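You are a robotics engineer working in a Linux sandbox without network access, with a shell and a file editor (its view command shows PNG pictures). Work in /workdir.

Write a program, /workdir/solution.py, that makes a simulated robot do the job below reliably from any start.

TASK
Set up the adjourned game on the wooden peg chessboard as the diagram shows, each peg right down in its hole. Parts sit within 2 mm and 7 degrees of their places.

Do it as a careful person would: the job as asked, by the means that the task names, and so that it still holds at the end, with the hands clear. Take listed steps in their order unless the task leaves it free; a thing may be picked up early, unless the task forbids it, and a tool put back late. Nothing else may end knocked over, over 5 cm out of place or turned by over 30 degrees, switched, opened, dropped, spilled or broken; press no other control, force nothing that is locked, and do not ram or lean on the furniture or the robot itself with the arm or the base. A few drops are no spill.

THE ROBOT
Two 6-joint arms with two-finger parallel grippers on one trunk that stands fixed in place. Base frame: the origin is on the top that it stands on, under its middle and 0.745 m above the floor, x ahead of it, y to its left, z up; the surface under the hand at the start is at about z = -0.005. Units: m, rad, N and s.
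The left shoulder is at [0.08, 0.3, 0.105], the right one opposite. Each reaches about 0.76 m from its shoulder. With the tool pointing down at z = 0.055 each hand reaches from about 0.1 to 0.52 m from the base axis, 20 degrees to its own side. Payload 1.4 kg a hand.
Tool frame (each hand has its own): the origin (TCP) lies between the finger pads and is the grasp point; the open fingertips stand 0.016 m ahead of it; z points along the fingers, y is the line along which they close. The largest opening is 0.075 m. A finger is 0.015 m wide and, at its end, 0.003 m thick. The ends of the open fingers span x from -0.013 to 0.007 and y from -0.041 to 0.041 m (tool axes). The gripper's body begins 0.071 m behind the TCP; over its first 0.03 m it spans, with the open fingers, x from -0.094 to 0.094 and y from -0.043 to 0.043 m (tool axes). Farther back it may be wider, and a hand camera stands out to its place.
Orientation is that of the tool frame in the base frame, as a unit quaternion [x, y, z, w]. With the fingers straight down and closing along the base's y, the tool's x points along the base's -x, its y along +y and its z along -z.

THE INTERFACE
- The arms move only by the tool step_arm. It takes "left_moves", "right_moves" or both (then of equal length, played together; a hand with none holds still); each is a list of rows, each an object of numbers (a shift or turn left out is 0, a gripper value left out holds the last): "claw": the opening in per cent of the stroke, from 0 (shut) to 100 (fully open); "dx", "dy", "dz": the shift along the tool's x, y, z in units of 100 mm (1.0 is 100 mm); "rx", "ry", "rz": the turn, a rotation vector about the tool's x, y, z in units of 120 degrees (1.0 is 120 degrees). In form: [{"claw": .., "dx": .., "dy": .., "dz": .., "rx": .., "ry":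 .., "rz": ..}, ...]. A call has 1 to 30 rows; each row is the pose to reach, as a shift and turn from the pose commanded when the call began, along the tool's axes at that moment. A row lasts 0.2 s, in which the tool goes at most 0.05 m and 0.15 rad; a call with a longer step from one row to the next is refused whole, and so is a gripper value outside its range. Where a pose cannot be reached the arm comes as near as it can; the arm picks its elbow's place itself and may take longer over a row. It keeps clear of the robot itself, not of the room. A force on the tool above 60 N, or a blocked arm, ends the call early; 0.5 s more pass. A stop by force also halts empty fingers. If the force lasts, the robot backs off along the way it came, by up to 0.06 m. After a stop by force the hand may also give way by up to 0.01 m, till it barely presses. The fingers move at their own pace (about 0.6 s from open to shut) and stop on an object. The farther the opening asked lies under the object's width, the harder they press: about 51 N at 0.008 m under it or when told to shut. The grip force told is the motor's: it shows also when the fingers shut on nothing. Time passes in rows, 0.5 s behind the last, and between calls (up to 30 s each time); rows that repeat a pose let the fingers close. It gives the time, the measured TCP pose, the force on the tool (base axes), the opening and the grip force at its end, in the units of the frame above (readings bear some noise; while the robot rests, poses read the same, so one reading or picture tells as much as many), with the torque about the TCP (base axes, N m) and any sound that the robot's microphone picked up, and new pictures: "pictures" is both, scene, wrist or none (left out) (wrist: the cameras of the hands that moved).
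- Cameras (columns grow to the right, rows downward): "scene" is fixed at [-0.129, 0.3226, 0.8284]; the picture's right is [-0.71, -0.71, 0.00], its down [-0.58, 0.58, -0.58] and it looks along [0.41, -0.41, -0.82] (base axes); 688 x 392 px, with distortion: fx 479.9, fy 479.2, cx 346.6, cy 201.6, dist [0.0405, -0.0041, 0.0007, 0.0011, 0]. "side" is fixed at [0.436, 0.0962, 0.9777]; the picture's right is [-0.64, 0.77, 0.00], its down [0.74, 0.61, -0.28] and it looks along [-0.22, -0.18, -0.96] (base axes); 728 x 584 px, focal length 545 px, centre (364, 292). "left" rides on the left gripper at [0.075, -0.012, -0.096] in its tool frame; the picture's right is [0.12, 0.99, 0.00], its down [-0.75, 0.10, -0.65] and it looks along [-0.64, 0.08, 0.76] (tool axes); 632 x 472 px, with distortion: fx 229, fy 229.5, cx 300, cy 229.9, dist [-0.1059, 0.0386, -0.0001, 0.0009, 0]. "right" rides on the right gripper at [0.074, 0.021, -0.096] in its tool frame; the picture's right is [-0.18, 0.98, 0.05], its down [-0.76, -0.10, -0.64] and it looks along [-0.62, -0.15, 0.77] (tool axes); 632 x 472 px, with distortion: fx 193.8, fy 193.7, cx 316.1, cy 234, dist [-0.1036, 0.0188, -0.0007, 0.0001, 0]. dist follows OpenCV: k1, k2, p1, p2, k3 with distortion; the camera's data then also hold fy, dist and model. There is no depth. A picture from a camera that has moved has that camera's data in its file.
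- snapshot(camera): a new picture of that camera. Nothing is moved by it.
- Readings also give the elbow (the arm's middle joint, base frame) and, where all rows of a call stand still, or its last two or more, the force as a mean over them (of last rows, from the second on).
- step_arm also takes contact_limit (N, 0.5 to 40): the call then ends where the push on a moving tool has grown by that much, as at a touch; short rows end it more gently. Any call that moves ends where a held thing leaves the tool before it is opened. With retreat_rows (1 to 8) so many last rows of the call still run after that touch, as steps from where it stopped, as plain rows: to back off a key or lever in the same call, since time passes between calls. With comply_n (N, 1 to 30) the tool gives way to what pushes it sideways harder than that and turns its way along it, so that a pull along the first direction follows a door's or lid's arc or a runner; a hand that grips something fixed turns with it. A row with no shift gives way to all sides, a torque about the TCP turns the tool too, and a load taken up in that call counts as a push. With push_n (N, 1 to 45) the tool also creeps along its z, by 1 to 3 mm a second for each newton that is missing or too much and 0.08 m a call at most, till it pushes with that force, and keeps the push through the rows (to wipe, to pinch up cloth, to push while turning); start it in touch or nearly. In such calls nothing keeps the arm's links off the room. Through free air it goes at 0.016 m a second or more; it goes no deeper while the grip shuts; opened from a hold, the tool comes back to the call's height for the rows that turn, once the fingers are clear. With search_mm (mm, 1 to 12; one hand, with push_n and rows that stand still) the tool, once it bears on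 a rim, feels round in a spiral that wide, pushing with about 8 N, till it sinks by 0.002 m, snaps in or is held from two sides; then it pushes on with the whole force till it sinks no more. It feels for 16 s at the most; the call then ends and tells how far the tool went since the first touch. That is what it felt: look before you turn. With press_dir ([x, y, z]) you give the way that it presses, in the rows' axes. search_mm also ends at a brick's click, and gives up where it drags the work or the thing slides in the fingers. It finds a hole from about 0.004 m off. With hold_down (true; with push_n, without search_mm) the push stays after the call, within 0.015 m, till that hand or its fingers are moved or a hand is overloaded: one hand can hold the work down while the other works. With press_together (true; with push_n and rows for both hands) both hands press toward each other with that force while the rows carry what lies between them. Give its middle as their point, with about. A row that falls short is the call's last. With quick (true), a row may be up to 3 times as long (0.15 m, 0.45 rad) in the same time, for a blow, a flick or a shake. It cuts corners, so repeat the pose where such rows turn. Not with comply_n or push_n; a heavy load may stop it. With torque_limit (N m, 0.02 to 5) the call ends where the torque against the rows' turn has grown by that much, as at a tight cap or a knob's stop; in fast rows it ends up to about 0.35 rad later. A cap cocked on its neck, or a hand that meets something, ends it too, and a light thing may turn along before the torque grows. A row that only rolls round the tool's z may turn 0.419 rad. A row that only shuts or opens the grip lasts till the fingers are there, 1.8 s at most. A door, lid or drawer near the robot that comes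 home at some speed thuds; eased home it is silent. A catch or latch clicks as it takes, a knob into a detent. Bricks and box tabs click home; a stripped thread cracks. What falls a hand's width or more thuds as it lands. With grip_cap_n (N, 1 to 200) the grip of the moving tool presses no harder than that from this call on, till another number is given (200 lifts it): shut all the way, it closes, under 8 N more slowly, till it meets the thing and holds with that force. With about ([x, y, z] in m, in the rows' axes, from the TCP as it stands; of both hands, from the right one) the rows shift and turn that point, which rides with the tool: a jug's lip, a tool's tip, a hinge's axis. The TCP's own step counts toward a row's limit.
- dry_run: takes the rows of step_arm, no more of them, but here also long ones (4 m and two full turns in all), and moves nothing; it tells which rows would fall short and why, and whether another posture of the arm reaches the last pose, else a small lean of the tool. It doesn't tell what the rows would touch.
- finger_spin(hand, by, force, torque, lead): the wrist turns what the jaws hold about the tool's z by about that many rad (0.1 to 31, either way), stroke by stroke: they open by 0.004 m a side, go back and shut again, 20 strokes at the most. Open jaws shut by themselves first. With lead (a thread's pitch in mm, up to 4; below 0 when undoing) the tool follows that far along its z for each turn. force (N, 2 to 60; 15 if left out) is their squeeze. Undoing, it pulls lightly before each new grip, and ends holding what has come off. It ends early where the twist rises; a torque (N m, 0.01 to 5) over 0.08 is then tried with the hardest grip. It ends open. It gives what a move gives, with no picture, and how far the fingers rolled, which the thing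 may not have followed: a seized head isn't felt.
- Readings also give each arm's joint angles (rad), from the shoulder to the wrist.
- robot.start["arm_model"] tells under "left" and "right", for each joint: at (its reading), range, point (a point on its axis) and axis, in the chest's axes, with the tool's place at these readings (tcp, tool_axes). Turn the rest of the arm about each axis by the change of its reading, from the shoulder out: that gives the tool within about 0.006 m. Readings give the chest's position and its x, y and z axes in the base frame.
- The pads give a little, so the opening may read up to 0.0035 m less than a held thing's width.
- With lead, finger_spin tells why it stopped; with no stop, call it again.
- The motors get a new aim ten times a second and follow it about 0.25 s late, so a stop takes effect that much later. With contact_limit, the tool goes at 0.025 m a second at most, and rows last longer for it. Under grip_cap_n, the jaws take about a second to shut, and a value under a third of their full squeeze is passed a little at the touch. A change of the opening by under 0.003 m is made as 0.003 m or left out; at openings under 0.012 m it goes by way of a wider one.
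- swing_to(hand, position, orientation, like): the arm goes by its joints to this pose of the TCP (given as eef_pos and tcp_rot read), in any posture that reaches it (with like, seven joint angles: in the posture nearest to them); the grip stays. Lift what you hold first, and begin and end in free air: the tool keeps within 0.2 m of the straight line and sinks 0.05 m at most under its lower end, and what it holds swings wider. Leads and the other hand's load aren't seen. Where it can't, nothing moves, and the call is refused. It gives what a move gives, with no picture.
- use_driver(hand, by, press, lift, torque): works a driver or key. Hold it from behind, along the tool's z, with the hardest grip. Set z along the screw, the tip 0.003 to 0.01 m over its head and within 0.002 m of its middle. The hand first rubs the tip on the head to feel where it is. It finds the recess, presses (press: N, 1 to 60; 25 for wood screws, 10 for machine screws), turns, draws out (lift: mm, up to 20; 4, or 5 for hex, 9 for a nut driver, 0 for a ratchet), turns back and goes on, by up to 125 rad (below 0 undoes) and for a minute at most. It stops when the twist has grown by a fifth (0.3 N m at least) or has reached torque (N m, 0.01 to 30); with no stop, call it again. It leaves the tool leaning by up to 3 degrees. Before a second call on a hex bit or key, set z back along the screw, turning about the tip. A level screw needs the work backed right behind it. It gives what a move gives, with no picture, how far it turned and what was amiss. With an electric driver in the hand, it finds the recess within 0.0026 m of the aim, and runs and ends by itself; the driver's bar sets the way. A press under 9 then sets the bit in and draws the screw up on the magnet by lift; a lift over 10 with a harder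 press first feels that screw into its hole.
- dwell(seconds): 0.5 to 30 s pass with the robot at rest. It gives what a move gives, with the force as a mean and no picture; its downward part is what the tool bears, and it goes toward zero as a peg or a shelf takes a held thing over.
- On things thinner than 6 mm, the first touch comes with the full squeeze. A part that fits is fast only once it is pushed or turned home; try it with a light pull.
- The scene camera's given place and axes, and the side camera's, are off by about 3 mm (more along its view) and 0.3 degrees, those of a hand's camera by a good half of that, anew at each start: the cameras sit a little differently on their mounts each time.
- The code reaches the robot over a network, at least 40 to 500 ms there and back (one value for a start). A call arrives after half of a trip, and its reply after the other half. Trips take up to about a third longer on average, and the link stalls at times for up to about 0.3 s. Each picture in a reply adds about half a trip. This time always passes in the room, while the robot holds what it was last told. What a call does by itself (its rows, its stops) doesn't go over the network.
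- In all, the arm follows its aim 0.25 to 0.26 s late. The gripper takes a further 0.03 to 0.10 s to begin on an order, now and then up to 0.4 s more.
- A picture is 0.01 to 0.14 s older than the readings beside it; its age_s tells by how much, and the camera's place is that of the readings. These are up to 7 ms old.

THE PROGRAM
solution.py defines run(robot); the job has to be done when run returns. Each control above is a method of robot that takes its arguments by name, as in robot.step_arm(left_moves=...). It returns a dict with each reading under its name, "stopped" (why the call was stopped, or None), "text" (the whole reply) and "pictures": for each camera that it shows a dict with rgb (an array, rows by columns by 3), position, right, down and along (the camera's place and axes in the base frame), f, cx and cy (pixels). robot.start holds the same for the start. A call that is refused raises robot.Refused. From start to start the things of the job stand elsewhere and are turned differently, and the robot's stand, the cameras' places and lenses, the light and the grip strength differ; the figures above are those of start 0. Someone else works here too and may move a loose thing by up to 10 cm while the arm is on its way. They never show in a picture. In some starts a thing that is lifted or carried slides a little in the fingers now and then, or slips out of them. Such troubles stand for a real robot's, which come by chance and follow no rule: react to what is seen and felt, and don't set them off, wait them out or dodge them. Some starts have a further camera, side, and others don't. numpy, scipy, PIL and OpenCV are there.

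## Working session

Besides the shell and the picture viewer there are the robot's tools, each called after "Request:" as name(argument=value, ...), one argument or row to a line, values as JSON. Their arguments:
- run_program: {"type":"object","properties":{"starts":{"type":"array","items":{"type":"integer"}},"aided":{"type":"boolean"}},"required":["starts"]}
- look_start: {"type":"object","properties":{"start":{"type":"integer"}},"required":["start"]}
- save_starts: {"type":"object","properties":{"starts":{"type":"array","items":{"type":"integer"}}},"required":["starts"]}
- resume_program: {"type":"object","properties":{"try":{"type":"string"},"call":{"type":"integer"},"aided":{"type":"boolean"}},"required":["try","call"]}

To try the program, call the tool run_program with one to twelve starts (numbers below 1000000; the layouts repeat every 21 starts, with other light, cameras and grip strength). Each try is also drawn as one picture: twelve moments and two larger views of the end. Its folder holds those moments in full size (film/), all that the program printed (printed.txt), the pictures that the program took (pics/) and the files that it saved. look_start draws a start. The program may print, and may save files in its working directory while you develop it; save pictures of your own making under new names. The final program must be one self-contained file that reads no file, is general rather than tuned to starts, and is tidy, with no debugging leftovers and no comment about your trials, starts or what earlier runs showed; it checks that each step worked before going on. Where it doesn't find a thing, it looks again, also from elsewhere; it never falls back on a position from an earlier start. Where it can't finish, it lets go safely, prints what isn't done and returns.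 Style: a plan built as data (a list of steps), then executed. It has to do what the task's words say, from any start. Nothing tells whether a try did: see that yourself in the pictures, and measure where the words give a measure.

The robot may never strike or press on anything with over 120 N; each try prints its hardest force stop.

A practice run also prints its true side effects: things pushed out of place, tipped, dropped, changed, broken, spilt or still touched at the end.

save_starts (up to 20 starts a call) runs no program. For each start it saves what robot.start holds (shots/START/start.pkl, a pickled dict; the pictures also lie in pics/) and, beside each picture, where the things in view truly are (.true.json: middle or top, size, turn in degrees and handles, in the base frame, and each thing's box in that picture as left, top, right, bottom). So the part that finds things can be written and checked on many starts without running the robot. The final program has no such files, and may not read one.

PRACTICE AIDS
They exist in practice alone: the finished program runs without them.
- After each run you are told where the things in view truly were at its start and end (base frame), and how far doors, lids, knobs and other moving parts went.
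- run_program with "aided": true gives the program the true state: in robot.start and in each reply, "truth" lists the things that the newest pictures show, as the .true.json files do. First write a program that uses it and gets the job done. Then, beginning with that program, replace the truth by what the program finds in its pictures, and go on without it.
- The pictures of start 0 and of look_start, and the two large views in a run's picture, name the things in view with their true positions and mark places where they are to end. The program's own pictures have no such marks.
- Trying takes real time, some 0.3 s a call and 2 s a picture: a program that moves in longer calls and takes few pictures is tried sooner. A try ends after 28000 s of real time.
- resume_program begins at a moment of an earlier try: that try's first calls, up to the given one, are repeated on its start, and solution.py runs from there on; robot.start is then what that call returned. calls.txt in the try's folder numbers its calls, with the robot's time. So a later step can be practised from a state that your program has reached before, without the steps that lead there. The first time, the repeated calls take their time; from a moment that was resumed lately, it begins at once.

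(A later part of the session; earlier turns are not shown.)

```bash
cd /workdir && cat build.py dev/devlog.py dev/ed.py dev/data.py dev/common.py
```

```text
import glob,sys
s=''.join(open(f).read() for f in sorted(glob.glob('/workdir/src/*.py')))
import re
clean=re.sub(r'\n *note\(.*','',s)
open('/workdir/dev/sol.py','w').write(clean)
dev=s+open('/workdir/dev/devlog.py').read().replace("exec(open('/workdir/dev/hooks.py').read())",open('/workdir/dev/hooks.py').read())
open('/workdir/dev/soldev.py','w').write(dev)
if 'lib' not in sys.argv: open('/workdir/solution.py','w').write(clean if 'final' in sys.argv else dev)


# ==== dev logging (not part of the final program)
import pickle as _pickle, time as _time, traceback as _tb, sys as _sys, copy as _copy, os as _os
_LOG = dict(calls=[], views=[], events=[]); _G = dict(job=None, truth=[], base=0)
class _Rec:
    def __init__(s, r): s._r = r; s.start = r.start; s.Refused = r.Refused
    def __getattr__(s, n):
        def f(**k):
            try: r = getattr(s._r, n)(**k)
            except s.Refused as e: _LOG['calls'].append((n, k, str(e))); print('REFUSED', n, str(e)[:200]); raise
            _LOG['calls'].append((n, k, r))
            if r.get('truth') and n == 'snapshot': _G['truth'] = r['truth']
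            t = r['text'].split('time_s')[0].strip()
            if n != 'snapshot' and t: print('  [robot]', t[:200])
            return r
        return f
_init, _refresh = View.__init__, View.refresh
def _vinit(s, *a):
    s.meta = dict(n=len(_LOG['views']), call=len(_LOG['calls']), tag=_sys._getframe(2).f_code.co_name, hand=a[0].hand, held=_pk(a[0].held), pieces=[_pk(p) for p in a[0].scene.pieces]); s.n = s.meta['n']
    _LOG['views'].append(s.meta); _init(s, *a)
def _vrefresh(s):
    _refresh(s); s.meta.update(pose=s.pose, tool=s.tool, q=s.q, lead=s.lead, opening=s.opening, board_in_camera=s.board_in_camera, terms=s.arm.terms, board=s.arm.scene.board)
View.__init__, View.refresh = _vinit, _vrefresh
_pk = lambda p: p and (p.colour, p.kind, p.frame, p.score)
_print = print
def print(*a):
    a = ('c%d v%d' % (len(_LOG['calls']) + _G['base'], len(_LOG['views']) - 1), *a)
    with open('notes.txt', 'a') as f: _print(*a, file=f)
    if _sys._getframe(1).f_code.co_name != 'note': _print(*a)
np.set_printoptions(precision=1, suppress=True, linewidth=200)
def _terr(p):
    "error of a piece against the truth"
    for t in _G['truth']:
        if 'chessboard' in t['name']: _G['tb'] = t
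    b, sc = _G.get('tb'), _G['job'].scene
    T = [t for t in _G['truth'] if t['name'].startswith(f'{p.colour} peg {p.kind}')]
    if not b or not T: return ''
    k = np.round((heading(sc.board[:3, 0]) - b['yaw'] * DEG) / (np.pi / 2)); W = sc.board @ turn(Z, -k * np.pi / 2) @ inv(shift(*b['centre'][:2], b['centre'][2] + .011) @ turn(Z, b['yaw'] * DEG))
    t = min(T, key=lambda t: length(apply(W, t['centre']) - p.middle))
    return f"err{(p.middle - apply(W, t['centre'])) / MM} tilt {np.degrees(np.arccos(min(1, p.axis[2]))):.0f}/{t['tilt']}"
def note(tag, *a):
    if tag in ('pick', 'put', 'check'):
        d = (a[1].middle - a[0].middle) / MM
        if tag != 'check' or a[1].score < .3 or length(d) > 1.5: print(' ', tag, a[0], 'score %.2f>%.2f' % (a[0].score, a[1].score), 'd', d, _terr(a[1]))
    elif tag == 'held': print('  held score %.2f' % a[1].score, 'dtip', a[2].tool[:3, :3].T @ (a[1].at(0) - a[0].at(0)) / MM, 'w %.1f' % (a[2].opening / MM), _terr(a[1]))
    elif tag == 'found': print('found', ' '.join('%s%s:%.2f/%.2f' % (p.colour[0], p.kind[:2], p.score, l) for p, l in a[0]))
    elif tag == 'move':
        m = a[0]; print('MOVE', m.piece, 'abcdefgh'[a[1][0]] + str(a[1][1] + 1), m.arm.hand, 'cost %.1f' % m.cost, 'h%.0f slant%.0f' % (m.grip.height / MM, m.grip.slant / DEG), 'pad', m.grip.pad[::2] / MM, 'open %.0f' % (m.pick.opening / MM), 'swing' * (m.swing_to is not None), 'stopover' * (len(m.places) > 1), 'at', m.piece.middle / MM)
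    else: print(' ', tag, *a)
_fill = Job.fill
def _sfill(s, sq):
    r = [a.robot for a in s.arms]
    for a in s.arms: a.robot = None
    st = dict(scene={k: v for k, v in vars(s.scene).items() if k not in ('arms', 'pieces', 'trays')}, trays=[(b.frame, b.size is FOAM_SIZE) for b in s.scene.trays], pieces=[_pk(p) for p in s.scene.pieces], position=s.position,
              arms=[{k: v for k, v in vars(a).items() if k in ('terms', 'sightings', 'aim', 'q', 'opening', 'motor_angles', 'given_mount', 'random')} for a in s.arms])
    for a, x in zip(s.arms, r): a.robot = x
    _os.makedirs('ck', exist_ok=True); _pickle.dump(st, open('ck/%d.pkl' % (len(_LOG['calls']) + _G['base']), 'wb'))
    return _fill(s, sq)
Job.fill = _sfill
_jinit = Job.__init__
def _ji(s, r): _G['job'] = s; _jinit(s, r)
Job.__init__ = _ji
exec(open('/workdir/dev/hooks.py').read())
_run = run
def run(robot):
    t = _time.time(); c = _time.process_time()
    try: _run(_Rec(robot))
    finally:
        sc = _G['job'].scene
        _pickle.dump(dict(start=robot.start, calls=_LOG['calls'], views=_LOG['views'], board=sc.board, card=sc.card, trays=[(b.frame, b.size) for b in sc.trays], terms={a.hand: a.terms for a in sc.arms}), open('log.pkl', 'wb'))
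        print('real %.0f cpu %.0f' % (_time.time() - t, _time.process_time() - c))
import glob
def sub(a,b,n=1):
    hits=[f for f in glob.glob('/workdir/src/*.py') if a in open(f).read()]
    assert len(hits)==1,(len(hits),a[:80])
    s=open(hits[0]).read(); assert s.count(a)==n,(s.count(a),a[:80]); open(hits[0],'w').write(s.replace(a,b))
def span(a,z,b):
    "replace from a up to (not including) z; z None = to the end of the file"
    hits=[f for f in glob.glob('/workdir/src/*.py') if a in open(f).read()]
    assert len(hits)==1,(len(hits),a[:80])
    s=open(hits[0]).read(); assert s.count(a)==1,a; i=s.index(a); j=len(s) if z is None else s.index(z,i+1); open(hits[0],'w').write(s[:i]+b+s[j:])
"loads a logged run as View objects of the current code"
import pickle,copy,numpy as np,cv2,glob,time
from common import sheet,crop,truth
import sol as S
from sol import *
np.set_printoptions(precision=1,suppress=True,linewidth=200)
class _R:
    def __init__(s,L): s.start=L['start']; s.c=iter(L['calls'])
    def __getattr__(s,n): return lambda **k: next(s.c)[2]
def loadrun(run):
    L=pickle.load(open(f'/workdir/runs/{run}/log.pkl','rb')); sc=Scene(); r=_R(L); sc.board=L['board']; sc.card=L['card']
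    sc.arms=[Arm(r,h,sc) for h in HANDS]; A=dict(zip(HANDS,sc.arms)); V=[]
    for a in sc.arms: a.terms=L['terms'][a.hand]
    for m in L['views']:
        a=A[m['hand']]; a.aim=m['q']+m['lead']; a.q=m['q']; a.opening=m['opening']
        v=View(a,L['calls'][m['call']-1][2]['pictures'][a.hand]); v.tag=m['tag']; v.n=m['n']; v.call=m['call']; v.board_in_camera=m['board_in_camera']; v.then=m['pose']; V.append(v)
    for a in sc.arms: a.q=a.aim=REST
    sc.log=L
    return sc,V
def text(im,t,p=(4,14),s=.5): cv2.putText(im,str(t),p,0,s,(255,255,0),1,16); return im
def recal(sc,V,n=99):
    "redo all looks with the current code"
    sc.board=None; sc.anchored=False; L=sc.log
    for a in sc.arms: a.terms=a.terms*0; a.sightings=[]
    out=[]
    for v in V[:n]:
        a=v.arm; a.aim=v.q+v.lead; a.opening=v.opening
        class R: snapshot=staticmethod(lambda camera:L['calls'][v.call-1][2])
        a.robot=R; sc.anchored=v.tag not in('search','board'); w=a.look(); w.tag,w.n,w.call=v.tag,v.n,v.call; out.append(w)
    for w in out: w.refresh()
    for a in sc.arms: a.q=a.aim=REST
    return out
RUNS=[f'015_start{s}' for s in (0,2,3,7,9,10,13,14,17,18)]+[f'014_start{s}' for s in (1,5,6,8)]
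def get(run):
    import os
    f=f'/workdir/runs/{run}/recal.pkl'
    sc,V=loadrun(run)
    if run.startswith('014'):
        if not os.path.exists(f):
            W=recal(sc,V); pickle.dump((sc.board,[a.terms for a in sc.arms],[w.board_in_camera for w in W]),open(f,'wb'))
        sc.board,T,B=pickle.load(open(f,'rb'))
        for a,t in zip(sc.arms,T): a.terms=t
        for v,b in zip(V,B): v.board_in_camera=b; v.refresh()
    return sc,V
def getx(run):
    "with trays and the true pieces"
    import os
    sc,V=get(run); f=f'/workdir/runs/{run}/trays.pkl'
    if not os.path.exists(f):
        G=grid(np.arange(0.04,0.6,.0015),sc.board[1,3]+np.arange(-.43,.50,.0015))
        pickle.dump([(b.frame,b.size) for b in find_trays(V,G,[Box(sc.board,BOARD_SIZE)]+POLE+ARM_STANDS)],open(f,'wb'))
    sc.trays=[Box(b[0],FOAM_SIZE if b[1][0]<.14 else RACK_SIZE) for b in pickle.load(open(f,'rb'))]
    return sc,V
def align(sc,T):
    "true things in the program's world: (colour,kind,centre,tilt,yaw)"
    b=[t for t in T if 'chessboard' in t['name']][0]; B=shift(*b['centre'][:2],b['centre'][2]+.011)@turn(Z,b['yaw']*DEG)
    k=np.round((heading(sc.board[:3,0])-b['yaw']*DEG)/(np.pi/2)); W=sc.board@turn(Z,-k*np.pi/2)@inv(B)
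    return [(t['name'].split()[0],t['name'].split()[2],apply(W,t['centre']),t['tilt'],t['yaw']) for t in T if ' peg ' in t['name'] and 'board' not in t['name']]
def show(v,p,px=150,label=None,r=.04):
    L=inv(v.pose); c=v.lens.pixels(apply(L,p.middle)); r=r*v.lens.focal[0]/apply(L,p.middle)[2]; k=px/2/r
    im=cv2.resize(crop(v.rgb,c,r,k),(px,px)).copy()
    for u in (v.lens.pixels(apply(L@p.frame,outline(p,v)[0]))-c+r)*k: cv2.circle(im,tuple(np.round(u*16).astype(int)),4,(0,255,0),-1,16,4)
    return text(im,label or f'{v.n} {p.kind[:4]} {p.score:.2f}',s=.4)
SOUGHT=[(c,k) for c in COLOURS for k in ('pawn','pawn')+KINDS]
POS={('abcdefgh'.index(s[1]),int(s[2])-1):(c,dict(K='king',Q='queen',R='rook',B='bishop',N='knight',P='pawn')[s[0]]) for c,l in(('cream','Kg1 Qd3 Re1 Bb3 Ne5 Pa4 Pf2 Ph3'),('red','Kh8 Qc7 Rf8 Bc5 Nf6 Pa6 Pg7 Ph5')) for s in l.split()}
def getp(run):
    sc,V=getx(run); sc.pieces=[Piece(*p) for p in pickle.load(open(f'/workdir/runs/{run}/pieces.pkl','rb'))]; return sc,V
import pickle, json, glob, numpy as np, cv2
def load(s): return pickle.load(open(f'/workdir/shots/{s}/start.pkl','rb'))
def truth(s):
    out=[]
    for f in sorted(glob.glob(f'/workdir/shots/{s}/pics/*.true.json')):
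        for t in json.load(open(f))['things']:
            if not any(o['name']==t['name'] and o.get('centre')==t.get('centre') for o in out): out.append(t)
    return out
def sheet(ims,cols,path,scale=1):
    h=max(i.shape[0] for i in ims); w=max(i.shape[1] for i in ims)
    rows=(len(ims)+cols-1)//cols
    S=np.zeros((rows*h,cols*w,3),np.uint8)
    for k,i in enumerate(ims):
        if i.ndim==2: i=np.dstack([i]*3)
        S[k//cols*h:k//cols*h+i.shape[0],k%cols*w:k%cols*w+i.shape[1]]=i
    if scale!=1: S=cv2.resize(S,None,fx=scale,fy=scale,interpolation=cv2.INTER_AREA if scale<1 else cv2.INTER_CUBIC)
    cv2.imwrite(path,S[...,::-1])
def snaps(run,cam=None):
    L=pickle.load(open(f'/workdir/runs/{run}/log.pkl','rb'))
    return L[0][2],[(k['camera'],r['pictures'][k['camera']],r['last']) for n,k,r,*_ in L if n=='snapshot' and cam in(None,k['camera'])]
def crop(rgb,c,r,k,gamma=1):
    M=np.float32([[k,0,-(c[0]-r)*k],[0,k,-(c[1]-r)*k]])
    im=cv2.warpAffine(rgb,M,(int(2*r*k),int(2*r*k)),flags=cv2.INTER_CUBIC)
    return (255*(im/255.)**gamma).astype('u1')
def plane(v,T,xr,yr,k,step=10,gamma=.6):
    "picture on the plane z=0 of T; x right, y up; mm grid"
    X,Y=np.meshgrid(np.arange(xr[0],xr[1],1/k),np.arange(yr[1],yr[0],-1/k))
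    P=np.dstack([X,Y,X*0])/1000@T[:3,:3].T+T[:3,3]; uv=v.project(P).astype('f4')
    im=(255*(cv2.remap(v.rgb,uv[...,0],uv[...,1],cv2.INTER_CUBIC)/255.)**gamma).astype('u1')
    for x in range(-(-xr[0]//step)*step,xr[1],step):
        cv2.putText(im,str(x),(int((x-xr[0])*k)-8,10),0,.33,(255,255,0),1,16)
        for y in range(-(-yr[0]//step)*step,yr[1],step):
            cv2.drawMarker(im,(int((x-xr[0])*k),int((yr[1]-y)*k)),(0,255,255),0,3)
    for y in range(-(-yr[0]//step)*step,yr[1],step): cv2.putText(im,str(y),(0,int((yr[1]-y)*k)+3),0,.33,(255,255,0),1,16)
    return im
```

Request:
run_program(
  starts=[0,11,14],
  aided=true,
)

```text
start 0: the program ran to its end; ended at 6071 s after 2664 calls; force stops 0; side effects: none; picture: runs/016_start0/film.png
truly, at the start (base frame, m): wooden peg chessboard middle [0.334, -0.044, 0.006], turned -90.0 degrees; cream peg king middle [0.129, 0.223, 0.003], turned 7.0 degrees; cream peg queen middle [0.177, -0.125, 0.004], turned -157.0 degrees; cream peg rook middle [0.452, 0.202, 0.018], turned -31.0 degrees; cream peg bishop middle [0.226, 0.149, 0.026], turned -133.0 degrees; cream peg knight middle [0.363, 0.27, 0.019], turned 94.0 degrees; cream peg pawn middle [0.077, 0.032, 0.015], turned 67.0 degrees; cream peg pawn middle [0.44, 0.148, 0.015], turned -176.0 degrees; cream peg pawn middle [0.269, 0.19, 0.015], turned -134.0 degrees; red peg king middle [0.321, -0.34, 0.003], turned -169.0 degrees; red peg queen middle [0.139, 0.065, 0.004], turned 84.0 degrees; red peg rook middle [0.17, -0.306, 0.018], turned 75.0 degrees; red peg bishop middle [0.267, -0.322, 0.021], turned -1.0 degrees; red peg knight middle [0.44, -0.214, 0.019], turned 40.0 degrees; red peg pawn middle [0.372, -0.309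, 0.015], turned 6.0 degrees; red peg pawn middle [0.237, -0.304, 0.003], turned 1.0 degrees
truly, at the end (base frame, m): wooden peg chessboard middle [0.334, -0.044, 0.006], turned -90.0 degrees; cream peg king middle [0.243, -0.11, 0.04], turned 123.0 degrees; cream peg queen middle [0.287, -0.022, 0.025], turned -64.0 degrees; cream peg rook middle [0.243, -0.058, 0.031], turned -30.0 degrees; cream peg bishop middle [0.294, 0.021, 0.034], turned -149.0 degrees; cream peg knight middle [0.347, -0.057, 0.032], turned 131.0 degrees; cream peg pawn middle [0.269, -0.084, 0.028], turned 20.0 degrees; cream peg pawn middle [0.295, -0.136, 0.028], turned 180.0 degrees; cream peg pawn middle [0.32, 0.047, 0.028], turned -95.0 degrees; red peg king middle [0.425, -0.134, 0.04], turned -155.0 degrees; red peg queen middle [0.398, -0.005, 0.037], turned 63.0 degrees; red peg rook middle [0.118, -0.268, 0.004], turned -139.0 degrees; red peg bishop middle [0.3, -0.274, 0.003], turned -83.0 degrees; red peg knight middle [0.348, -0.135, 0.032], turned -47.0 degrees; red peg pawn middle [0.372, 0.047, 0.028], turned -55.0 degrees; red peg pawn middle [0.327, -0.29, 0.003], turned -60.0 degrees
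c274 v51 Looking again: the fingers missed the red rook
c291 v57 Looking again: the right arm did not get where it was sent
c326 v64 Looking again: the right hand is held off its way
c368 v74 Looking again: the red rook cannot be put down as it is held
c580 v126 Looking again: the red bishop cannot be put down as it is held
c654 v159 Leaving out a viewpoint: the left arm did not get where it was sent
c710 v171 Looking again: the red bishop cannot be put down as it is held
c818 v213 Looking again: the red pawn cannot be put down as it is held
c1183 v316 open [(2, 4), (3, 2), (4, 4), (5, 5), (5, 7), (6, 0), (7, 4), (7, 7)]
c1256 v323 Looking again: the cream queen did not stay where it was put
c1359 v363 Looking again: the fingers stopped 18 mm short of the cream queen
c1467 v404 Looking again: the right hand is held off its way
c1570 v444 Looking again: the cream queen cannot be put down as it is held
c1657 v484 Looking again: the right arm did not get where it was sent
c1746 v524 Looking again: the right arm did not get where it was sent
c1833 v563 Looking again: the right arm did not get where it was sent
c1922 v603 Looking again: the right arm did not get where it was sent
c2053 v645 Looking again: the cream knight did not stay where it was put
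c2170 v689 Looking again: the cream knight cannot be put down as it is held
c2300 v732 Looking again: the cream king cannot be put down as it is held
c2420 v776 Looking again: the cream king cannot be put down as it is held
c2663 v865 open [(0, 3), (1, 2), (2, 4), (3, 2), (4, 0), (4, 4), (5, 5), (5, 7), (6, 0), (7, 2), (7, 4)]
c2664 v865 real 10545 cpu 5615

start 11: the program ran to its end; ended at 4656 s after 1989 calls; force stops 1, the hardest at 63 N; side effects: none; picture: runs/016_start11/film.png
truly, at the start (base frame, m): wooden peg chessboard middle [0.342, -0.045, 0.005], turned -90.0 degrees; cream peg king middle [0.132, 0.125, 0.002], turned -41.0 degrees; cream peg queen middle [0.374, 0.219, 0.003], turned -10.0 degrees; cream peg rook middle [0.425, 0.214, 0.016], turned 60.0 degrees; cream peg bishop middle [0.113, 0.025, 0.02], turned -131.0 degrees; cream peg knight middle [0.481, 0.131, 0.018], turned 116.0 degrees; cream peg pawn middle [0.222, 0.126, 0.014], turned 151.0 degrees; cream peg pawn middle [0.126, -0.049, 0.014], turned -69.0 degrees; cream peg pawn middle [0.158, -0.002, 0.014], turned -70.0 degrees; red peg king middle [0.436, -0.206, 0.002], turned -131.0 degrees; red peg queen middle [0.116, -0.191, 0.003], turned -168.0 degrees; red peg rook middle [0.148, -0.094, 0.016], turned -53.0 degrees; red peg bishop middle [0.329, -0.346, 0.02], turned -20.0 degrees; red peg knight middle [0.285, -0.359, 0.018], turned -28.0 degrees; red peg pawn middle [0.179, -0.053, 0.014], turned -161.0 degrees; red peg pawn middle [0.413, -0.331, 0.014], turned 66.0 degrees
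truly, at the end (base frame, m): wooden peg chessboard middle [0.342, -0.045, 0.005], turned -90.0 degrees; cream peg king middle [0.251, -0.111, 0.039], turned -117.0 degrees; cream peg queen middle [0.203, -0.349, 0.003], turned -175.0 degrees; cream peg rook middle [0.251, -0.058, 0.029], turned 20.0 degrees; cream peg bishop middle [0.303, 0.02, 0.033], turned -58.0 degrees; cream peg knight middle [0.355, -0.058, 0.031], turned 40.0 degrees; cream peg pawn middle [0.329, 0.046, 0.027], turned 48.0 degrees; cream peg pawn middle [0.303, -0.136, 0.027], turned -158.0 degrees; cream peg pawn middle [0.277, -0.084, 0.027], turned -168.0 degrees; red peg king middle [0.433, -0.136, 0.039], turned -29.0 degrees; red peg queen middle [0.407, -0.006, 0.036], turned 111.0 degrees; red peg rook middle [0.433, -0.084, 0.029], turned -50.0 degrees; red peg bishop middle [0.354, -0.006, 0.033], turned -43.0 degrees; red peg knight middle [0.381, -0.084, 0.031], turned 30.0 degrees; red peg pawn middle [0.38, 0.046, 0.027], turned -89.0 degrees; red peg pawn middle [0.355, -0.136, 0.027], turned 108.0 degrees
c521 v77 Looking again: the cream queen cannot be put down as it is held
c705 v129 Looking again: the cream king cannot be put down as it is held
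c787 v166 Leaving out a viewpoint: the right arm did not get where it was sent
c804 v170 Looking again: stopped in row 14 (right hand): the held thing left the tool; the commanded pose is now the measured one
c905 v213 Looking again: the left arm did not get where it was sent
c1146 v302 open [(3, 2), (5, 5), (5, 7), (6, 0), (7, 2), (7, 7)]
c1178 v306 Looking again: the cream queen does not show where it was
c1268 v333 Looking again: the cream queen cannot be put down as it is held
c1386 v378 Looking again: stopped in row 5 (right hand): the force on the tool passed its limit at 63 N (the readings are from after the stop); the commanded pose is now the measured one
c1389 v378 Leaving out a viewpoint: the right arm did not get where it was sent
c1433 v398 Leaving out a viewpoint: the right arm did not get where it was sent
c1497 v421 Looking again: the cream king cannot be put down as it is held
c1525 v432 Leaving out a viewpoint: the left arm did not get where it was sent
c1618 v463 Looking again: the cream king did not stay where it was put
c1731 v508 Looking again: the cream king cannot be put down as it is held
c1988 v598 open [(3, 2), (5, 5), (7, 2), (7, 7)]
c1989 v598 real 6213 cpu 2670

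start 14: the program ran to its end; ended at 7530 s after 3242 calls; force stops 0; side effects: none; picture: runs/016_start14/film.png
truly, at the start (base frame, m): wooden peg chessboard middle [0.333, -0.18, 0.003], turned -82.0 degrees; cream peg king middle [0.318, 0.08, 0.001], turned -81.0 degrees; cream peg queen middle [0.083, -0.074, 0.001], turned -147.0 degrees; cream peg rook middle [0.481, 0.11, 0.015], turned 118.0 degrees; cream peg bishop middle [0.435, 0.005, 0.018], turned -147.0 degrees; cream peg knight middle [0.149, -0.138, 0.016], turned 169.0 degrees; cream peg pawn middle [0.058, -0.133, 0.012], turned 6.0 degrees; cream peg pawn middle [0.172, 0.005, 0.012], turned 71.0 degrees; cream peg pawn middle [0.152, 0.063, 0.012], turned -20.0 degrees; red peg king middle [0.168, -0.483, 0.001], turned -124.0 degrees; red peg queen middle [0.16, -0.305, 0.001], turned 152.0 degrees; red peg rook middle [0.402, -0.322, 0.015], turned 37.0 degrees; red peg bishop middle [0.27, -0.528, 0.018], turned -72.0 degrees; red peg knight middle [0.463, -0.42, 0.016], turned 89.0 degrees; red peg pawn middle [0.246, -0.475, 0.012], turned -10.0 degrees; red peg pawn middle [0.451, -0.317, 0.012], turned 48.0 degrees
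truly, at the end (base frame, m): wooden peg chessboard middle [0.332, -0.181, 0.003], turned -82.0 degrees; cream peg king middle [0.291, -0.173, 0.037], turned -77.0 degrees; cream peg queen middle [0.128, -0.314, 0.001], turned 98.0 degrees; cream peg rook middle [0.332, 0.366, 0.006], turned 80.0 degrees; cream peg bishop middle [0.284, -0.122, 0.031], turned 135.0 degrees; cream peg knight middle [0.347, -0.192, 0.029], turned -82.0 degrees; cream peg pawn middle [0.273, -0.229, 0.025], turned -65.0 degrees; cream peg pawn middle [0.306, -0.092, 0.025], turned 34.0 degrees; cream peg pawn middle [0.306, -0.276, 0.025], turned 172.0 degrees; red peg king middle [0.109, -0.433, 0.001], turned 89.0 degrees; red peg queen middle [0.391, -0.133, 0.034], turned 98.0 degrees; red peg rook middle [0.427, -0.206, 0.028], turned -3.0 degrees; red peg bishop middle [0.339, -0.14, 0.031], turned -137.0 degrees; red peg knight middle [0.376, -0.214, 0.029], turned 95.0 degrees; red peg pawn middle [0.405, -0.236, 0.025], turned -61.0 degrees; red peg pawn middle [0.358, -0.085, 0.025], turned 84.0 degrees
ight hand is held off its way
c428 v77 Leaving out a viewpoint: the right arm did not get where it was sent
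c475 v83 Looking again: the right hand is held off its way
c478 v83 Leaving out a viewpoint: the right arm did not get where it was sent
c510 v89 Looking again: the left arm did not get where it was sent
c796 v150 Looking again: the cream queen cannot be put down as it is held
c1010 v207 Looking again: the cream king did not stay where it was put
c1161 v255 Looking again: the red king cannot be put down as it is held
c1276 v297 Looking again: the fingers stopped 22 mm short of the red king
c1279 v297 Leaving out a viewpoint: the right arm did not get where it was sent
c1380 v338 Looking again: the fingers stopped 26 mm short of the red king
c1383 v338 Leaving out a viewpoint: the right arm did not get where it was sent
c1506 v378 Looking again: the right hand is held off its way
c1678 v458 open [(2, 6), (3, 2), (4, 0), (5, 5), (5, 7), (6, 0), (7, 4), (7, 7)]
c1706 v459 Looking again: the right hand is held off its way
c1818 v498 Looking again: the right hand is held off its way
c1954 v540 Looking again: the right hand is held off its way
c2067 v581 Looking again: the right hand is held off its way
c2187 v623 Looking again: the right hand is held off its way
c2364 v667 Looking again: the right arm did not get where it was sent
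c2461 v710 Looking again: the cream king does not show where it was
c2464 v710 Leaving out a viewpoint: the right arm did not get where it was sent
c2523 v738 Leaving out a viewpoint: no free way for the right arm
c2547 v748 Looking again: the right arm did not get where it was sent
c2634 v788 Looking again: the cream king does not show where it was
c2637 v788 Leaving out a viewpoint: the right arm did not get where it was sent
c2747 v829 Looking again: the fingers stopped 28 mm short of the red king
c2752 v830 Leaving out a viewpoint: the right arm did not get where it was sent
c2847 v868 Looking again: the fingers stopped 27 mm short of the red king
c2850 v868 Leaving out a viewpoint: the right arm did not get where it was sent
c2971 v910 Looking again: the fingers stopped 29 mm short of the red king
c2976 v911 Leaving out a viewpoint: the right arm did not get where it was sent
c3070 v950 Looking again: the fingers stopped 27 mm short of the red king
c3075 v951 Leaving out a viewpoint: the right arm did not get where it was sent
c3241 v1029 open [(3, 2), (4, 0), (5, 5), (6, 0), (7, 4), (7, 7)]
c3242 v1029 real 12192 cpu 6435
```

```bash
cd /workdir && ls runs/016_start11 && du -sh runs/016* && head -150 runs/016_start11/notes.txt | cut -c1-170
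```

```text
calls.txt
ck
film
film.png
log.pkl
notes.txt
pics
printed.txt
solution.py
1.1G	runs/016_start0
793M	runs/016_start11
1.3G	runs/016_start14
c81 v33 found cpa:0.41/0.87 cpa:0.57/0.65 cpa:0.58/0.70 rpa:0.68/0.53 rpa:0.65/0.56 rpa:0.71/0.57 cbi:0.52/0.60 rbi:0.64/0.40 rqu:0.55/0.32 cqu:0.63/0.32 cro:0.55/0.65 ck
c81 v33 MOVE cream pawn a4 left cost 0.1 h28 slant-10 pad [-1.  7.] open 28   at [223.7 120.6  20.5]
c85 v34   pick cream pawn score 0.58>0.61 d [ 0.  -1.2 -0.1] err[ 0.1 -0.9  0.4] tilt 0/0
c93 v34   grip [ 0.3 -0.6 -1.6] 11.8
c98 v35   held score 0.65 dtip [ 0.  -1.1  0. ] w 11.8 err[ 0.4 -0.1 -0.2] tilt 1/4
c103 v35   hover [-0.4 -0.4 14.3] True
c104 v35   down [-0.3  0.2  1.1]
c105 v35   press [-0.1  0.3  0.6]
c110 v36   put cream pawn score 0.65>0.44 d [ 0.4 -0.1  0. ] err[ 0.4 -0.1 -0.5] tilt 0/0
c110 v36 MOVE cream pawn f2 right cost 0.0 h28 slant-10 pad [-1.  7.] open 28   at [155.5  -5.8  19.8]
c114 v37   pick cream pawn score 0.57>0.48 d [-0.2 -0.2 -0. ] err[-1.1 -0.2 -0.2] tilt 0/0
c125 v37   grip [-0.  -1.  -0.5] 11.7
c130 v38   held score 0.53 dtip [ 1.9 -0.4 -0.3] w 11.7 err[ 0.2 -0.1 -0.3] tilt 3/3
c138 v38   hover [-0.4  0.2 11.9] True
c139 v38   down [-0.4  0.1  0.6]
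c140 v38   press [ 0.1 -0.5  0.1]
c145 v39   put cream pawn score 0.53>0.61 d [0.1 0.8 0.1] err[ 0.1  0.8 -0.4] tilt 0/0
c145 v39 MOVE cream pawn h3 right cost 0.0 h28 slant-10 pad [-1.  7.] open 28   at [122.6 -52.   20. ]
c148 v40   pick cream pawn score 0.41>0.49 d [-0.2 -0.2 -0. ] err[-0.7 -0.1 -0.1] tilt 0/0
c159 v40   grip [-0.6 -0.8 -1.4] 11.5
c164 v41   held score 0.45 dtip [-0.7 -0.1  0.3] w 11.5 err[ 0.3  1.4 -0.7] tilt 2/3
c169 v41   hover [-0.1  0.  12.3] True
c170 v41   down [-0.1  1.6 -0.4]
c171 v41   press [-0.4  2.  -0.7]
c176 v42   put cream pawn score 0.45>0.52 d [-0.4  0.7 -0. ] err[-0.4  1.7 -0.5] tilt 0/0
c176 v42 MOVE red pawn a6 left cost 0.3 h28 slant-10 pad [-1.  7.] open 28   at [175.5 -56.9  19. ]
c180 v43   pick red pawn score 0.65>0.73 d [-0.1 -1.1  0. ] err[-0.7 -0.6 -1. ] tilt 1/0
c194 v43   grip [-0.1  0.3 -0. ] 11.7
c199 v44   held score 0.70 dtip [-0.8 -0.3 -0. ] w 11.7 err[ 0.5 -0.6 -1.2] tilt 1/1
c207 v44   hover [-0.5 -0.2 11.7] True
c208 v44   down [-0.2 -0.5 -0.6]
c209 v44   press [-0.5 -0.7 -0.7]
c214 v45   put red pawn score 0.70>0.66 d [-0.6  0.4 -0.1] err[ 0.4  0.4 -0.6] tilt 0/0
c214 v45 MOVE red pawn g7 right cost 0.1 h28 slant-10 pad [-1.  7.] open 28   at [ 428.1 -298.5   19.5]
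c218 v46   pick red pawn score 0.71>0.70 d [ 1.8  0.2 -0.2] err[27.  43.  -0.7] tilt 1/0
c223 v46   grip [-0.5  0.2 -0.9] 11.5
c228 v47   held score 0.65 dtip [-1.1 -0.2 -0.1] w 11.5 err[  22.6 -155.2   25.6] tilt 0/0
c245 v47   hover [-1. -2. 13.] True
c246 v47   down [-2.8 -0.5  7.1]
c248 v48   held score 0.64 dtip [-0.9 -0.2  0.3] w 11.5 err[  20.2 -157.5   28.2] tilt 2/0
c256 v48   hover [-0.3  0.6 11.7] True
c257 v48   down [0.  0.5 0.9]
c258 v48   press [-0.1  0.9  0.4]
c263 v49   put red pawn score 0.64>0.65 d [ 0.6  0.  -0. ] err[  23.6 -156.6   -0.5] tilt 0/0
c263 v49 MOVE red pawn h5 right cost 0.0 h28 slant-10 pad [-1.  7.] open 28   at [ 401.7 -341.3   18.8]
c266 v50   pick red pawn score 0.68>0.67 d [ 1.2 -1.4 -0. ] err[-0.1 -1.3 -1.2] tilt 0/0
c271 v50   grip [-0.3  0.5 -0.3] 11.8
c276 v51   held score 0.51 dtip [ 0.9 -0.2 -0.2] w 11.8 err[ 0.5 -0.1 -1.3] tilt 1/0
c278 v51   hover [-0.6  0.  11.3] True
c279 v51   down [ 0.1 -1.2 -1.4]
c280 v51   press [ 0.1 -0.5 -1.4]
c285 v52   put red pawn score 0.51>0.63 d [-0.7  0.4 -0. ] err[-0.7  0.4 -0.5] tilt 0/0
c285 v52 MOVE cream rook e1 left cost 0.3 h37 slant-10 pad [-1.  7.] open 28   at [428.8 204.3  23.6]
c289 v53   pick cream rook score 0.55>0.61 d [ 0.3 -0.5 -0. ] err[0.2 0.6 1.5] tilt 0/0
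c297 v53   grip [-0.6 -0.5 -2.9] 14.5
c302 v54   held score 0.41 dtip [-1.   0.4  0.1] w 14.4 err[ 0.1 -0.   1. ] tilt 1/1
c304 v54   hover [-0.1 -0.4 12.8] True
c305 v54   down [-0.1 -0.6  0.4]
c306 v54   press [-0.7 -0.8 -0. ]
c311 v55   put cream rook score 0.41>0.55 d [-0.1 -0.4  0. ] err[-0.1 -0.4  0.5] tilt 0/0
c311 v55 MOVE red rook f8 right cost 0.4 h37 slant-10 pad [-1.  7.] open 28   at [143.2 -97.2  21.4]
c315 v56   pick red rook score 0.64>0.67 d [ 1.4  0.6 -0. ] err[ 0.6  1.1 -0.6] tilt 0/0
c320 v56   grip [-0.3 -0.7 -1.4] 14.5
c325 v57   held score 0.68 dtip [-1.4 -0.2 -0. ] w 14.5 err[ 1.5  0.2 -0.9] tilt 1/1
c330 v57   hover [-0.8  0.3  9.5] True
c331 v57   down [ 0.8  0.2 -0.6]
c332 v57   press [ 0.   1.  -2.1]
c337 v58   put red rook score 0.68>0.55 d [-0.   0.3  0.1] err[-0.   0.3  0.6] tilt 0/0
c337 v58 MOVE cream knight e5 left cost 1.8 h33 slant-10 pad [-1.  7.] open 25   at [482.8 119.4  23.5]
c341 v59   pick cream knight score 0.58>0.57 d [-0.1 -1.  -0.1] err[-77.   27.4  -0.6] tilt 1/0
c352 v59   grip [-0.4  1.1 -1. ] 8.9
c357 v60   held score 0.62 dtip [-0.9 -0.4  0.1] w 8.9 err[ 0.8 -0.9 -1. ] tilt 1/1
c359 v60   hover [-0.2  0.2 15.1] True
c360 v60   down [-0.2 -1.4 -0.7]
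c361 v60   press [-0.3 -1.5 -1.1]
c366 v61   put cream knight score 0.62>0.67 d [-0.2 -0.8 -0.1] err[ 0.1 -1.  -0.6] tilt 0/0
c366 v61 MOVE cream knight e5 right cost 0.1 h33 slant-10 pad [-1.  7.] open 25   at [275.1 -38.2  36.5]
c370 v62   pick cream knight score 0.62>0.51 d [-0.9  0.4 -0.1] err[-0.7  0.2 -0.6] tilt 0/0
c375 v62   grip [-0.2 -0.3 -2.4] 8.7
c380 v63   held score 0.61 dtip [ 1.   0.1 -0.1] w 8.7 err[ 0.7 -0.7 -1. ] tilt 1/0
c388 v63   hover [-0.5 -0.  12.3] True
c389 v63   down [-0.   0.5 -0.1]
c390 v63   press [ 0.1  0.4 -0.6]
c395 v64   put cream knight score 0.61>0.67 d [ 0.7 -1.2 -0.1] err[ 0.7 -1.2 -0.6] tilt 0/0
c395 v64 MOVE red knight f6 right cost 0.1 h33 slant-10 pad [-1.  7.] open 25   at [ 273.5 -366.5   22.4]
c398 v65   pick red knight score 0.37>0.51 d [ 1.  -2.1 -0.1] err[ 0.  -3.5 -1.7] tilt 1/0
c403 v65   grip [-0.4 -0.4 -1. ] 8.8
c408 v66   held score 0.64 dtip [-1.2 -0.  -0.1] w 8.8 err[ 2.   0.6 -2.5] tilt 2/0
c410 v66   hover [ 0.4 -0.3 11.2] True
c411 v66   down [ 1.5  0.9 -1.3]
c412 v66   press [ 1.3  0.9 -2.6]
c417 v67   put red knight score 0.64>0.58 d [-0.  -0.1 -0.1] err[-0.  -0.1 -0.6] tilt 0/0
c417 v67 MOVE cream bishop b3 left cost 0.1 h35 slant-10 pad [-1.  7.] open 28   at [112.1  22.1  26.5]
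c421 v68   pick cream bishop score 0.52>0.49 d [ 0.3 -0.2 -0. ] err[ 0.1 -1.2  0.5] tilt 0/0
c441 v68   grip [ 0.5  1.  -1.5] 12.5
c446 v69   held score 0.54 dtip [-0.5  0.7 -0.3] w 12.4 err[ 1.1 -0.9 -0.4] tilt 1/3
c451 v69   hover [-0.7 -0.3 13.5] True
c452 v69   down [-1.  -0.6  0.8]
c453 v69   press [-1.  -0.6  0.2]
c458 v70   put cream bishop score 0.54>0.46 d [ 0.6 -0.4  0. ] err[ 0.6 -0.4  0. ] tilt 0/0
c458 v70 MOVE red bishop c5 right cost 0.3 h35 slant-10 pad [-1.  7.] open 28   at [ 318.1 -354.2   25. ]
c462 v71   pick red bishop score 0.64>0.64 d [ 0.6 -0.6 -0.1] err[-0.1 -1.6 -1. ] tilt 0/0
c467 v71   grip [-0.4 -0.5 -1.1] 12.6
c472 v72   held score 0.61 dtip [-1.3 -0.6 -0.1] w 12.6 err[ 0.6  0.1 -0.9] tilt 1/2
c477 v72   hover [-0.6 -0.4 13.3] True
c478 v72   down [ 0.9  0.  -0.8]
c479 v72   press [-0.2  0.7 -0.8]
c484 v73   put red bishop score 0.61>0.70 d [-0.5 -0.1 -0. ] err[ 0.5 -0.1 -0. ] tilt 0/0
c484 v73 MOVE cream queen d3 left cost 4.1 h51 slant-100 pad [-1. 10.] open 28 swing  at [379.  209.4   8.9]
c488 v74   pick cream queen score 0.63>0.67 d [ 0.2 -0.2  0. ] err[ 1.1 -1.3 -0.1] tilt 93/93
c505 v74   grip [ 0.  -0.6  0.2] 13.7
c509 v75   held score 0.54 dtip [ 1.2 -3.  -0.5] w 13.7 err[ 0.1 -0.9 -1. ] tilt 90/90
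c521 v77   held score 0.61 dtip [ 31.9  -4.4 -17.7] w 13.7 err[ 0.7 -0.2 -0.3] tilt 61/59
c521 v77 Looking again: the cream queen cannot be put down as it is held
c535 v83   check cream pawn score 0.45>0.53 d [-1.5 -0.6  1.9] err[-1.5  0.4  1.4] tilt 3/0
c535 v83   check red knight score 0.64>0.45 d [ 0.5  0.2 -2.4] err[ 0.5  0.2 -2.9] tilt 7/0
c535 v83   check red bishop score 0.61>0.60 d [-0.6 -1.1 -1.1] err[ 0.4 -1.1 -1.1] tilt 0/0
c535 v83 found cpa:0.28/0.25 rbi:0.37/0.40 cqu:0.23/0.14 rkn:0.25/0.26
c573 v101   check red king score 0.60>0.58 d [ 1.3 -0.7 -1.8] err[-0.  -1.7 -1.7] tilt 93/94
c573 v101   check cream pawn score 0.53>0.45 d [ 0.2 -0.5 -1.9] err[-1.3 -0.1 -0.5] tilt 1/0
c573 v101   check cream pawn score 0.28>0.52 d [ 3.8 -0.6 -4.8] err[-0.4 -0.9  0.4] tilt 1/0
c573 v101   check red bishop score 0.37>0.62 d [ 0.7  2.2 -7.8] err[ 0.2 -0.8 -0.7] tilt 1/0
c573 v101   check red knight score 0.25>0.14 d [-1.7  0.6  1.5] err[12.   4.1 -1.9] tilt 63/0
c573 v101 found cpa:0.23/0.07 cqu:0.18/0.09 rkn:0.21/0.03 rro:0.22/0.11
c611 v119 found cpa:0.30/0.40 cpa:0.20/0.03 cqu:0.16/0.03 rkn:0.19/0.08 rro:0.23/0.07
c611 v119 MOVE red queen c7 right cost 7.5 h51 slant-70 pad [-1. 10.] open 28 swing  at [ 108.4 -193.1    7.9]
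c614 v120   pick red queen score 0.55>0.67 d [0.  0.1 0. ] err[-1.4 -0.1 -1.1] tilt 93/93
c634 v120   grip [-0.7 -1.3 -0.1] 13.6
c638 v121   held score 0.67 dtip [-1.2 -4.3 -0.8] w 13.6 err[ 1.   0.2 -1.9] tilt 63/63
c650 v123   held score 0.65 dtip [14.9 -5.5 -7.6] w 13.6 err[ 1.1  0.2 -1.5] tilt 39/38
c653 v124   held score 0.76 dtip [-0.7 -0.4  0.8] w 13.5 err[ 1.9  0.4 -1.4] tilt 1/1
c658 v124   hover [-0.6  0.4 13.5] True
c659 v124   down [ 0.9  1.5 -1.5]
c660 v124   press [ 0.9  1.5 -1.9]
c665 v125   put red queen score 0.76>0.64 d [ 0.5  0.3 -0.1] err[ 0.5  0.3 -0.6] tilt 0/0
c665 v125 MOVE cream king g1 left cost 4.8 h53 slant-100 pad [-1. 10.] open 28 swing  at [133.6 122.5   8. ]
c669 v126   pick cream king score 0.59>0.51 d [-0.8 -1.4 -0.1] err[-1.  -1.5 -0.1] tilt 93/94
c689 v126   grip [ 0.4  1.3 -0.2] 12.5
c693 v127   held score 0.46 dtip [ 0.5  1.6 -3.2] w 12.5 err[ 0.9 -0.1 -1.9] tilt 88/86
c705 v129   held score 0.51 dtip [ 25.6   5.9 -16.5] w 12.4 err[ 1.8 -2.8 -3.6] tilt 48/48
c705 v129 Looking again: the cream king cannot be put down as it is held
c719 v135   check red king score 0.57>0.50 d [-0.3 -1.5  0.9] err[-0.  -2.3 -1.2] tilt 92/94
c719 v135   check cream pawn score 0.30>0.46 d [ 0.2 -0.1 -1.9] err[-0.2 -0.9 -0.3] tilt 1/0
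c719 v135   check red queen score 0.76>0.76 d [ 0.8 -1.3 -1.2] err[ 0.8 -1.3 -1.7] tilt 1/0
c719 v135 found cpa:0.22/0.08 cpa:0.23/0.02 cqu:0.19/0.02 rkn:0.27/0.47 cki:0.19/0.02
c757 v153   check cream pawn score 0.55>0.44 d [-1.5  0.8 -1.4] err[-1.1  0.3 -0.9] tilt 1/0
c757 v153   check red knight score 0.27>0.15 d [ 0.8 -0.9 -1.2] err[  9.1 118.8  -3.8] tilt 48/0
c757 v153 found cpa:0.22/0.02 cpa:0.29/0.31 cpa:0.25/0.17 cqu:0.18/0.03 cro:0.27/0.23 rkn:0.21/0.20 rro:0.24/0.31 cki:0.49/0.04
c787 v166 Leaving out a viewpoint: the right arm did not get where it was sent
c793 v169   check cream pawn score 0.29>0.43 d [ 0.  -1.3 -3.8] err[-0.7 -0.4 -0.1] tilt 1/0
```

```bash
cd /workdir && ls -l --time-style=full-iso runs/016_start11/ck | sort -k7 | awk '{print $7,$9}' | cut -c1-8,19- | tr '\n' ';'; ls -l --time-style=full-iso runs/016_start11/solution.py; ls runs/016_start11/pics | head -12; ls runs/016_start11/pics | wc -l; sed -n '1,6p;81,112p' runs/016_start11/calls.txt | cut -c1-150; nproc; free -m
```

```text
 ;01:17:43 81.pkl;01:18:34 110.pkl;01:19:22 145.pkl;01:20:04 176.pkl;01:20:51 214.pkl;01:21:53 263.pkl;01:22:24 285.pkl;01:23:03 311.pkl;01:23:46 337.pkl;01:25:20 395.pkl;01:26:00 417.pkl;01:26:50 458.pkl;01:27:29 484.pkl;01:34:45 611.pkl;01:36:10 665.pkl;01:45:32 793.pkl;02:06:13 1146.pkl;02:07:12 1175.pkl;02:26:38 1473.pkl;02:51:07 1899.pkl;-rw-r--r-- 1 agent agent 89363 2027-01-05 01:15:04.099285066 +0000 runs/016_start11/solution.py
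000_left.json
000_left.png
000_right.json
000_right.png
000_scene.json
000_scene.png
000_side.json
000_side.png
002_left.json
002_left.png
004_right.json
004_right.png
1210
1 0.8 s swing_to
2 1.1 s snapshot
3 2.1 s swing_to
4 2.3 s snapshot
5 4.8 s step_arm
6 7.1 s step_arm
81 159.8 s snapshot
82 190.4 s step_arm
83 194.2 s step_arm
84 195.5 s step_arm
85 195.8 s snapshot
86 197.2 s step_arm
87 198.1 s step_arm
88 199.5 s step_arm
89 200.5 s step_arm
90 201.6 s step_arm
91 202.6 s step_arm
92 203.5 s step_arm
93 205.4 s step_arm
94 206.8 s step_arm
95 209.0 s step_arm
96 213.0 s step_arm
97 214.7 s step_arm
98 214.9 s snapshot
99 216.3 s step_arm
100 217.3 s step_arm
101 218.4 s step_arm
102 219.3 s step_arm
103 220.5 s step_arm
104 222.2 s step_arm
105 223.5 s step_arm
106 224.4 s step_arm
107 225.8 s step_arm
108 227.1 s step_arm
109 228.7 s step_arm
110 228.9 s snapshot
111 235.9 s step_arm
112 241.8 s step_arm
2
               total        used        free      shared  buff/cache   available
Mem:            3983         311        3731          13         129        3672
Swap:              0           0           0
```

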